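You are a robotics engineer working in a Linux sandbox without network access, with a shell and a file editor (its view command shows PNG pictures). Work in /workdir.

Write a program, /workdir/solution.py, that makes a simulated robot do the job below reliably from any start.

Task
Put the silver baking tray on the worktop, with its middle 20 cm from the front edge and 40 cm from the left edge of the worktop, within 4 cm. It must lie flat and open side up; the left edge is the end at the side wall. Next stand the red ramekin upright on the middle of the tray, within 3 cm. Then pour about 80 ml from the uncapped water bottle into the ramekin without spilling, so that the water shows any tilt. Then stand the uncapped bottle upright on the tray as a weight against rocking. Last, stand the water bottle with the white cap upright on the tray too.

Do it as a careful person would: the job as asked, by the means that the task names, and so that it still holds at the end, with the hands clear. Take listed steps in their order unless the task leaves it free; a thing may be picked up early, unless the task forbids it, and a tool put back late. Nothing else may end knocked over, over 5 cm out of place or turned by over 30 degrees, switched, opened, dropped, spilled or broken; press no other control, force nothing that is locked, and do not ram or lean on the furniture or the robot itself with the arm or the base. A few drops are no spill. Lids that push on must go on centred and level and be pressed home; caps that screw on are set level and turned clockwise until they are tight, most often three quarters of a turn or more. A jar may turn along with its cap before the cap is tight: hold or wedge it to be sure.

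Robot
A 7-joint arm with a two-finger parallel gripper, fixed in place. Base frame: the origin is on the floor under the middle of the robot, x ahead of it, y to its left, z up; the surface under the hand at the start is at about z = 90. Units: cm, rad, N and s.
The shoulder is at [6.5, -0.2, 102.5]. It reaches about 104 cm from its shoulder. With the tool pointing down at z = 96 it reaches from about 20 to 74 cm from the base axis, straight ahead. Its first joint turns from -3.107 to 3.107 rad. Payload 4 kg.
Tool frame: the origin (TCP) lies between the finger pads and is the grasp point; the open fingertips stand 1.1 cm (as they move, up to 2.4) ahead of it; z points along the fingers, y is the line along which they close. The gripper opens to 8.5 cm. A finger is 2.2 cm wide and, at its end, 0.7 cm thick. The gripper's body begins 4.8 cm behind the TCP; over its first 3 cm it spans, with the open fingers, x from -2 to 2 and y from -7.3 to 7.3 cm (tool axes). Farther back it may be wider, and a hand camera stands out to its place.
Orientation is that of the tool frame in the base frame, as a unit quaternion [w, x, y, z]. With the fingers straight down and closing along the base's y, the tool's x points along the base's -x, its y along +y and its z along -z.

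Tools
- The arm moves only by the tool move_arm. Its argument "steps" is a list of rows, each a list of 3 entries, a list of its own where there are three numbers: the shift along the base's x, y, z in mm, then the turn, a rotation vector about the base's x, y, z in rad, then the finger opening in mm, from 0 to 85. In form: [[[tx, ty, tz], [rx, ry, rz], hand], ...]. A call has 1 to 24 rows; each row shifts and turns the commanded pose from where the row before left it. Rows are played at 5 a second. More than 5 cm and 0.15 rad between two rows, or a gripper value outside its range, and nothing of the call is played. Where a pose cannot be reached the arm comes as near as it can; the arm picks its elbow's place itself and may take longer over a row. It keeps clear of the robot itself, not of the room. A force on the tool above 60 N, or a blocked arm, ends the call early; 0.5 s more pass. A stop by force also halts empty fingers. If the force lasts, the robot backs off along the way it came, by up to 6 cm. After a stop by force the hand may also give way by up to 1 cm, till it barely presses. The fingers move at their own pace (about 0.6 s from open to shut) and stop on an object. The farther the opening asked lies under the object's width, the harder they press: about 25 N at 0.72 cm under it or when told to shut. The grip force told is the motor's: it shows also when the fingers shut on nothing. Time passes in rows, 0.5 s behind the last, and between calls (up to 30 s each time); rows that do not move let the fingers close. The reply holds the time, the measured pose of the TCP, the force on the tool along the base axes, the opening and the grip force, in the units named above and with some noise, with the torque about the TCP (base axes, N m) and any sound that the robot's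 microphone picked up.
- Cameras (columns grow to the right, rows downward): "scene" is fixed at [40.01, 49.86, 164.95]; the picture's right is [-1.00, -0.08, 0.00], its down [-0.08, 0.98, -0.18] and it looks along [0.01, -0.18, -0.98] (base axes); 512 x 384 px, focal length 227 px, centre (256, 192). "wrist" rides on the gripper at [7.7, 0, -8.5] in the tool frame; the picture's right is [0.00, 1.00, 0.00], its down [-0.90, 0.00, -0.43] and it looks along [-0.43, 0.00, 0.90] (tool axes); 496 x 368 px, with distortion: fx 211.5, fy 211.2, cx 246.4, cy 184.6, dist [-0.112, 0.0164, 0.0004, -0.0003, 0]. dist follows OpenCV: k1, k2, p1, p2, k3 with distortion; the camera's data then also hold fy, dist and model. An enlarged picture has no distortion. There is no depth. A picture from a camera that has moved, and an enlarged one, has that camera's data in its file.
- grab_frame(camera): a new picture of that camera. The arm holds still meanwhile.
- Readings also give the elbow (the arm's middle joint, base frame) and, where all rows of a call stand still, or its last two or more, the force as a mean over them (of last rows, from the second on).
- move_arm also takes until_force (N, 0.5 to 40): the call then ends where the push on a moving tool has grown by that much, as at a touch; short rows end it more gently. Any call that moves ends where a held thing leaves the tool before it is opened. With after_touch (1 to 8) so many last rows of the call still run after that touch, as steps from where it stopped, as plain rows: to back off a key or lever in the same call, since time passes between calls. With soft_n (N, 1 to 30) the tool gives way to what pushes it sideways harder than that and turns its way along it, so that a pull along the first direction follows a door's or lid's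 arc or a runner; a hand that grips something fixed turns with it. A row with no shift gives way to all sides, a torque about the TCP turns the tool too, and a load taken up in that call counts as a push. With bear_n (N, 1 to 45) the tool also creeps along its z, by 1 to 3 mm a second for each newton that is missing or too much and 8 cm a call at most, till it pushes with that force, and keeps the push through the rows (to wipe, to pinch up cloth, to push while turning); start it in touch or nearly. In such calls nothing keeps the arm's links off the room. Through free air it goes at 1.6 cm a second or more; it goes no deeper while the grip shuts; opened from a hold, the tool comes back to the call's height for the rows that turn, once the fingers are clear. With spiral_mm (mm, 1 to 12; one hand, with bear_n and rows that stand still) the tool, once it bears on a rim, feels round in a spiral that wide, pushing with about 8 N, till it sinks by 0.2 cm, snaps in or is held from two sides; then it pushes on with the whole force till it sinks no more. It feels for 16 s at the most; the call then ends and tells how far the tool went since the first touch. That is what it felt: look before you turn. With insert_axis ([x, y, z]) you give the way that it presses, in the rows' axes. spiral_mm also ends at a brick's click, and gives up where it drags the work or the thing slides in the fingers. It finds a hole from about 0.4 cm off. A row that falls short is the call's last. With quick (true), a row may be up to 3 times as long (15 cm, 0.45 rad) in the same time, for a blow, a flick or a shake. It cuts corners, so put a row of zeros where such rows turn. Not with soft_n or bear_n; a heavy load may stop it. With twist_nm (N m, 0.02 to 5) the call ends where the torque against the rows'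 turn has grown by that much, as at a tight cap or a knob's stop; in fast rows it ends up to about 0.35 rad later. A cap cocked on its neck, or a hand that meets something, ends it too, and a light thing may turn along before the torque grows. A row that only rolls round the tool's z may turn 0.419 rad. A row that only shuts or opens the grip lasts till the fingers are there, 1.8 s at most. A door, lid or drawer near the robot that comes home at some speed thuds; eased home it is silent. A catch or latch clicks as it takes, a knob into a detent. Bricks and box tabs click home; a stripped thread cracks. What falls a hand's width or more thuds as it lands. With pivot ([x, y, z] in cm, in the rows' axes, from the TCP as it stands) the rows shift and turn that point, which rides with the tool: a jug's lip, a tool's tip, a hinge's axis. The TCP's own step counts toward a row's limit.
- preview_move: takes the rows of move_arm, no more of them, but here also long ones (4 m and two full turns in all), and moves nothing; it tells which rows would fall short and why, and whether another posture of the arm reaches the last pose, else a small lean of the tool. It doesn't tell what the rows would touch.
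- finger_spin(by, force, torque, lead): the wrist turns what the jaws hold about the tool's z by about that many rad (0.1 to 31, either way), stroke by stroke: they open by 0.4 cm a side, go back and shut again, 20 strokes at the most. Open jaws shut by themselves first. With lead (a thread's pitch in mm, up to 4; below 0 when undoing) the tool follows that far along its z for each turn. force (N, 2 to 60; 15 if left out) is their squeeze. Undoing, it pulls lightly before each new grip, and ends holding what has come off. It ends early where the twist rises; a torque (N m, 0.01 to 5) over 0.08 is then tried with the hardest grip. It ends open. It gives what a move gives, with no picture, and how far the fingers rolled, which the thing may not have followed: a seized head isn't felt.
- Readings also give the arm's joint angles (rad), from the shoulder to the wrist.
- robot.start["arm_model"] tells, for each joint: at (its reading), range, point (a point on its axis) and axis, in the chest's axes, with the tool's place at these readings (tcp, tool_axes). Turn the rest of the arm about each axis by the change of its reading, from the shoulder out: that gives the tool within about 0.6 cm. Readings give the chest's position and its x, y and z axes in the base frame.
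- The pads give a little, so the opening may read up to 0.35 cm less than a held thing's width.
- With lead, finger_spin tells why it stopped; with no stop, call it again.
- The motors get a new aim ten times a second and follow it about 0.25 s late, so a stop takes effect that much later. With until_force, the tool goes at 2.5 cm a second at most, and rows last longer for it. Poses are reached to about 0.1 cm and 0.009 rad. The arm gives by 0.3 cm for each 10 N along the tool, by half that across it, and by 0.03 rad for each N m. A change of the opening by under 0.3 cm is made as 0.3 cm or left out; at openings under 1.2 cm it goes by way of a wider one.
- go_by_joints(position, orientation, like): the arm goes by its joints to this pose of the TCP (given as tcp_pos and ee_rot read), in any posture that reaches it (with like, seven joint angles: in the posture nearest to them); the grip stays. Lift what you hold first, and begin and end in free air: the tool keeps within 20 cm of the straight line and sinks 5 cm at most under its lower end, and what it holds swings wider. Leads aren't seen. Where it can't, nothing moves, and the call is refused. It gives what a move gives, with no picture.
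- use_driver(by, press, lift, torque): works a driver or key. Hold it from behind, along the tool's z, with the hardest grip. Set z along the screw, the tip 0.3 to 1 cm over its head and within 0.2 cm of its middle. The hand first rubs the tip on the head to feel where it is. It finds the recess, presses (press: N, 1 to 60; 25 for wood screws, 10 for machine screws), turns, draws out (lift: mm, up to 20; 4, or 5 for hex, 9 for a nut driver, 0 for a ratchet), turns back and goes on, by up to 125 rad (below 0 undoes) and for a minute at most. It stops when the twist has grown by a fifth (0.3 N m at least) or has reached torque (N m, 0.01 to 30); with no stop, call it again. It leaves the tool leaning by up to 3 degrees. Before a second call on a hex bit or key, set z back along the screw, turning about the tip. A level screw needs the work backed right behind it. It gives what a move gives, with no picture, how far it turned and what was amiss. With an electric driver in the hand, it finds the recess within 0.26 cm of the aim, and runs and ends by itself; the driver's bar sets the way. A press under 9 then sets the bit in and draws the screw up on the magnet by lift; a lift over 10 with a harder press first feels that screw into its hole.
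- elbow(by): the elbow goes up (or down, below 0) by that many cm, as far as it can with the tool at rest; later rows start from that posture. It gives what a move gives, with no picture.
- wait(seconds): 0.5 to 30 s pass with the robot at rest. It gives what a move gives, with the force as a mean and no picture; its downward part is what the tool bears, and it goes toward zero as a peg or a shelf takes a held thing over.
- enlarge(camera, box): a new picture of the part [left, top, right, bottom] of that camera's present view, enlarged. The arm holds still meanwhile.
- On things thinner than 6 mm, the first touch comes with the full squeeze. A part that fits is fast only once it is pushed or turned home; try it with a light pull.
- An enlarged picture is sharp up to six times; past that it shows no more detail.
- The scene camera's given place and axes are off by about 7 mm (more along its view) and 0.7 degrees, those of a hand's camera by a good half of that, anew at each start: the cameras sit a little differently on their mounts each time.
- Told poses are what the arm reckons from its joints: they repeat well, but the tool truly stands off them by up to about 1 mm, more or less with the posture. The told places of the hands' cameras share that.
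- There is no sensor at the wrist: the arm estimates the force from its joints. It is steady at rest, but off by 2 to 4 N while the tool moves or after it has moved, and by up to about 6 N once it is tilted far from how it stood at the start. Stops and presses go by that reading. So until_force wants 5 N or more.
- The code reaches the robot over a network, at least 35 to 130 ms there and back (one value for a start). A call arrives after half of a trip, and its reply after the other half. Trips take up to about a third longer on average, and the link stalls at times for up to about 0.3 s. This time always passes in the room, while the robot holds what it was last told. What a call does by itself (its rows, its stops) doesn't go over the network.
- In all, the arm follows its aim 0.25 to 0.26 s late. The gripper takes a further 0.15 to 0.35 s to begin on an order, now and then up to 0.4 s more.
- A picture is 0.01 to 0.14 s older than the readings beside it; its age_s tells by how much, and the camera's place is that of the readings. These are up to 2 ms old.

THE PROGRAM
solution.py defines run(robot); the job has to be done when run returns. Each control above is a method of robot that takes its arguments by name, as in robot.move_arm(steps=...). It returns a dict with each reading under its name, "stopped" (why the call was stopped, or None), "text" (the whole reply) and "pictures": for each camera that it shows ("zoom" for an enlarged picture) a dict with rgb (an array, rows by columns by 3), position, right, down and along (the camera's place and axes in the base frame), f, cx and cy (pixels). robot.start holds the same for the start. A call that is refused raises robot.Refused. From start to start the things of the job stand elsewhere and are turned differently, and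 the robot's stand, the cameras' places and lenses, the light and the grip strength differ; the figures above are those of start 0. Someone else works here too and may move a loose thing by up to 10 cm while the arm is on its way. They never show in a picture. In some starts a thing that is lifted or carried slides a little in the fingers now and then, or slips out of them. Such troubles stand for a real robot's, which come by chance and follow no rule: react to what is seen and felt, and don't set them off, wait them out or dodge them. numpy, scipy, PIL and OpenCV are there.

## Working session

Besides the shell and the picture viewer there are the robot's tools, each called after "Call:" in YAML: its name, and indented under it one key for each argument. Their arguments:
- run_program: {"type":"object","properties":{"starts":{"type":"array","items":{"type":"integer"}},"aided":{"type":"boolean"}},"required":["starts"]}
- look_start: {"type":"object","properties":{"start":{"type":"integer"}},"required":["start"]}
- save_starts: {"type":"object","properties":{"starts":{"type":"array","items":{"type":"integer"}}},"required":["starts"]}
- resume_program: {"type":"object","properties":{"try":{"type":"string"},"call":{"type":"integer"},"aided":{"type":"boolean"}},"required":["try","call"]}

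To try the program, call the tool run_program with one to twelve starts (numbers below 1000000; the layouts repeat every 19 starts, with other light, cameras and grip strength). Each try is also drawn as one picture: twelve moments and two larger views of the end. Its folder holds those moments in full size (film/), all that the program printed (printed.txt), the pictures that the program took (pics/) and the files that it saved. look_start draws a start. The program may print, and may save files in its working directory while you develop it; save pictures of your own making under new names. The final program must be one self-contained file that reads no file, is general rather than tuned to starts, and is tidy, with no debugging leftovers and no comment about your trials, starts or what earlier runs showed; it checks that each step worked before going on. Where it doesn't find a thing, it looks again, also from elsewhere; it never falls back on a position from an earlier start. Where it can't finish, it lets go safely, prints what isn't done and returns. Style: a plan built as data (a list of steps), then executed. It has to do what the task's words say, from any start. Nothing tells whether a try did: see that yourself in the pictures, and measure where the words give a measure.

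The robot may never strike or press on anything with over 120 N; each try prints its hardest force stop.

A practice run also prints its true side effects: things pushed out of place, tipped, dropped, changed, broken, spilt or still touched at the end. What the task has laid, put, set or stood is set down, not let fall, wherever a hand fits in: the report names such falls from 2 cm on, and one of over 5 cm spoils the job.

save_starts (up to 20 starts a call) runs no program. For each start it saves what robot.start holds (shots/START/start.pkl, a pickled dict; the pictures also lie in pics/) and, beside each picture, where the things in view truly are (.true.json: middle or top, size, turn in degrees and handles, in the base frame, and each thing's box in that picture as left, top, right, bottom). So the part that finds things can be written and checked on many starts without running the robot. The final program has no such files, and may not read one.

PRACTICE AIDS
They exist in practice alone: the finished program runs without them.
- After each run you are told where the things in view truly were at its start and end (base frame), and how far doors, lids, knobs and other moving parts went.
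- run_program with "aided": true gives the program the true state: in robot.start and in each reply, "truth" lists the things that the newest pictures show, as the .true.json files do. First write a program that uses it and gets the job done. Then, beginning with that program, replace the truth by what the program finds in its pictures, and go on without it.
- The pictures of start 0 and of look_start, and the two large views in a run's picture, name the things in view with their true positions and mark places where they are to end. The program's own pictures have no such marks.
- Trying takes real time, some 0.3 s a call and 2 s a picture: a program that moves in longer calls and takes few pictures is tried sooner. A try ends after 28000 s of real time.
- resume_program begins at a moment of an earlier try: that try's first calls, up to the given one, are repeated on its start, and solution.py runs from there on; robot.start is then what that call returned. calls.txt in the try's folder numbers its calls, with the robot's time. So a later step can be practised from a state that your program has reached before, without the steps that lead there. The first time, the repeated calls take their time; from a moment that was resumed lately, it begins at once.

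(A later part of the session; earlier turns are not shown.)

View /tmp/a.png

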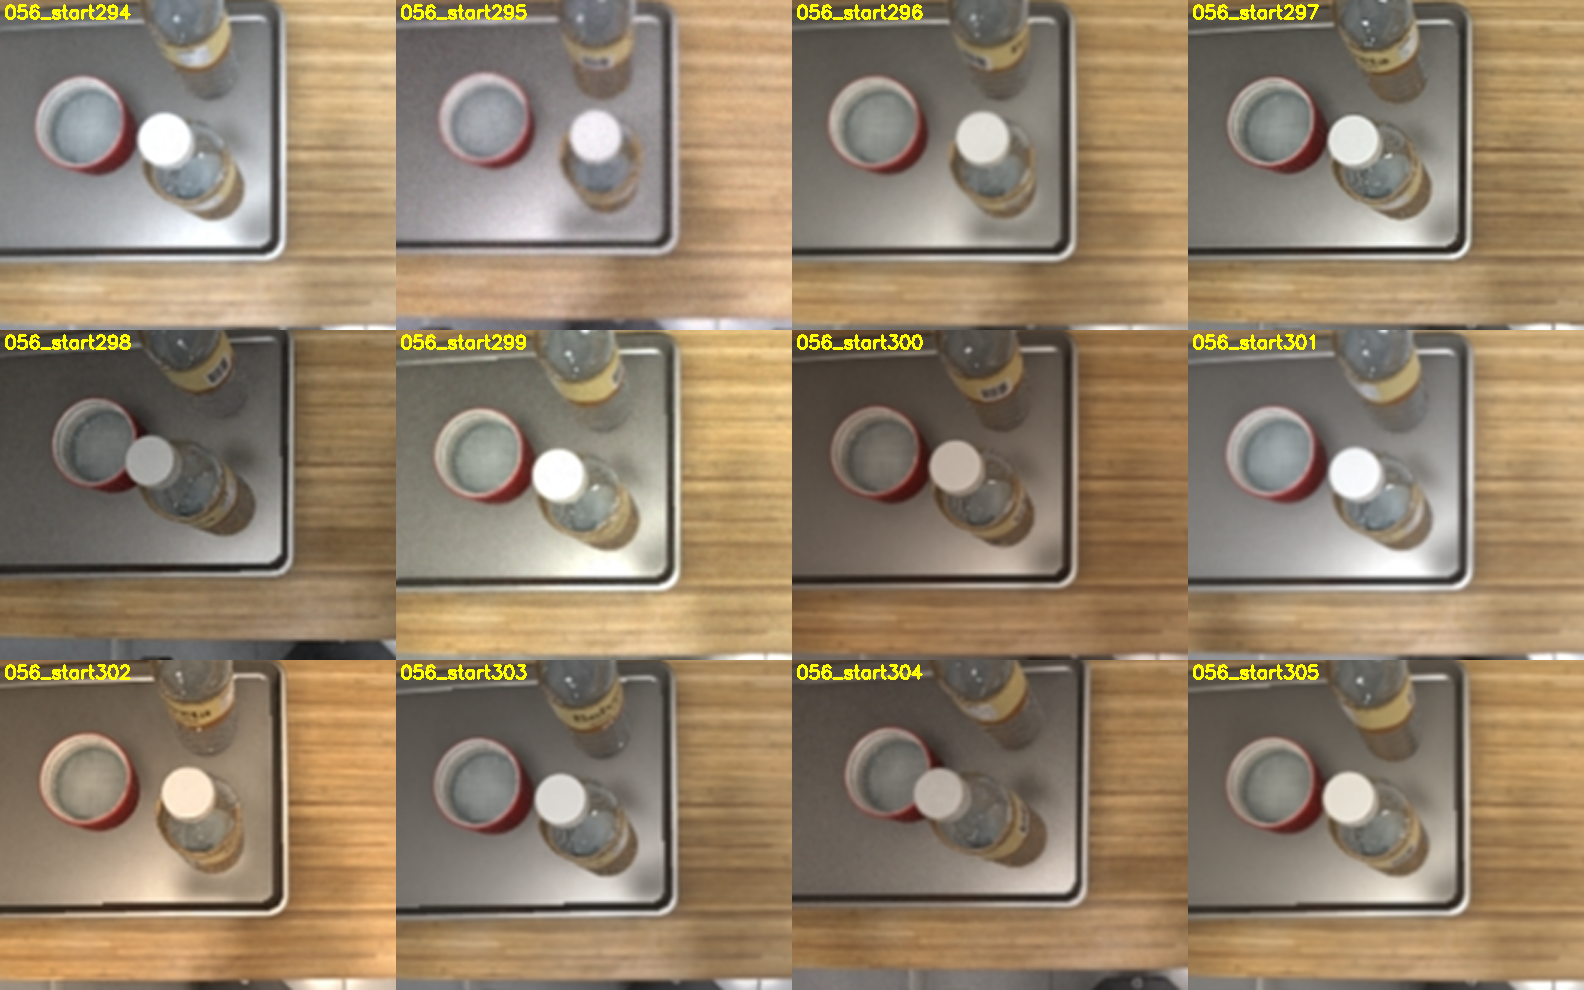

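View /workdir/runs/056_start295/film.png

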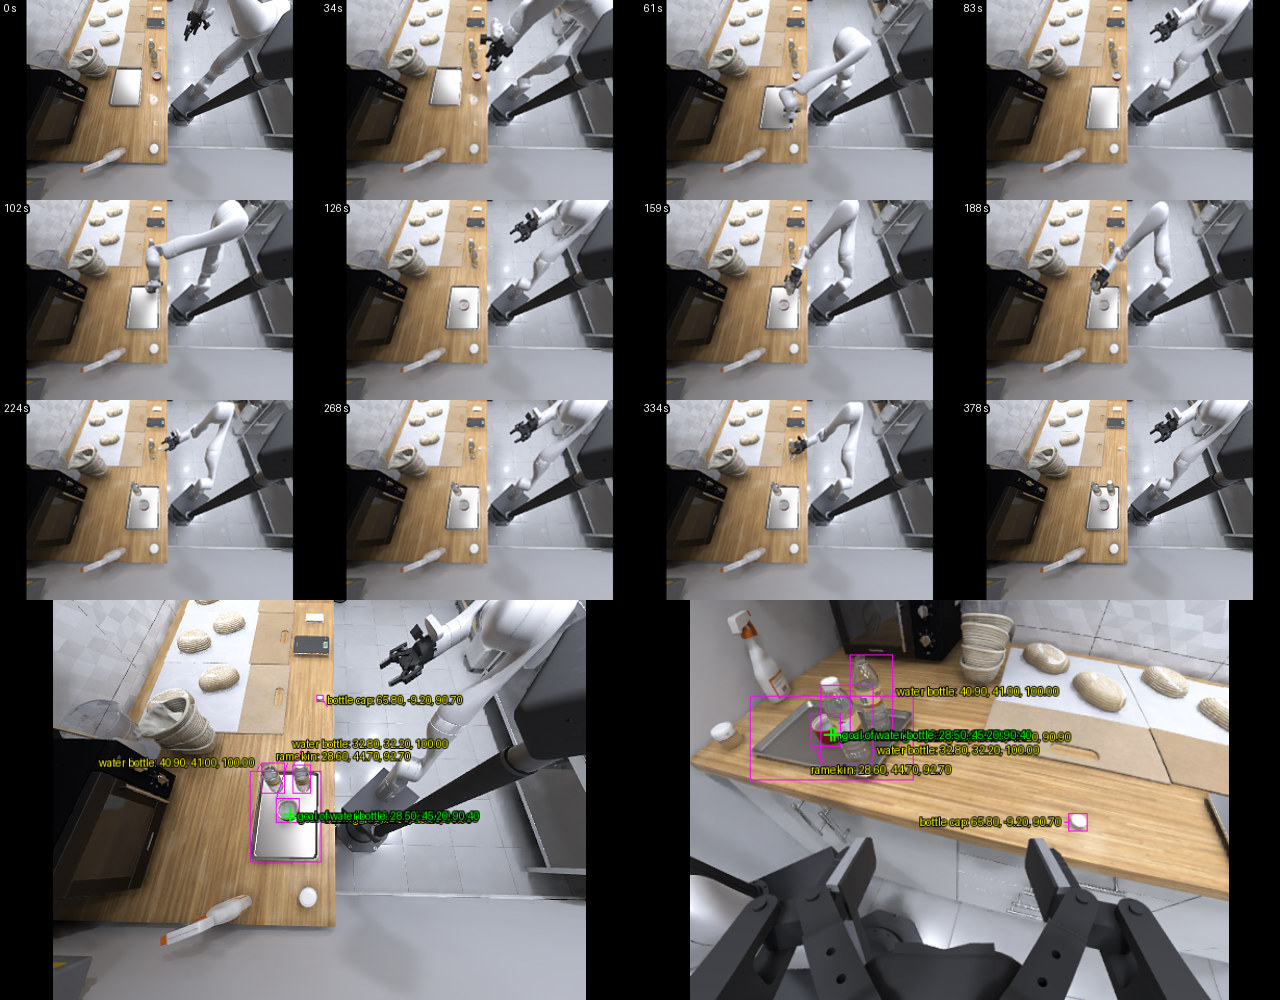

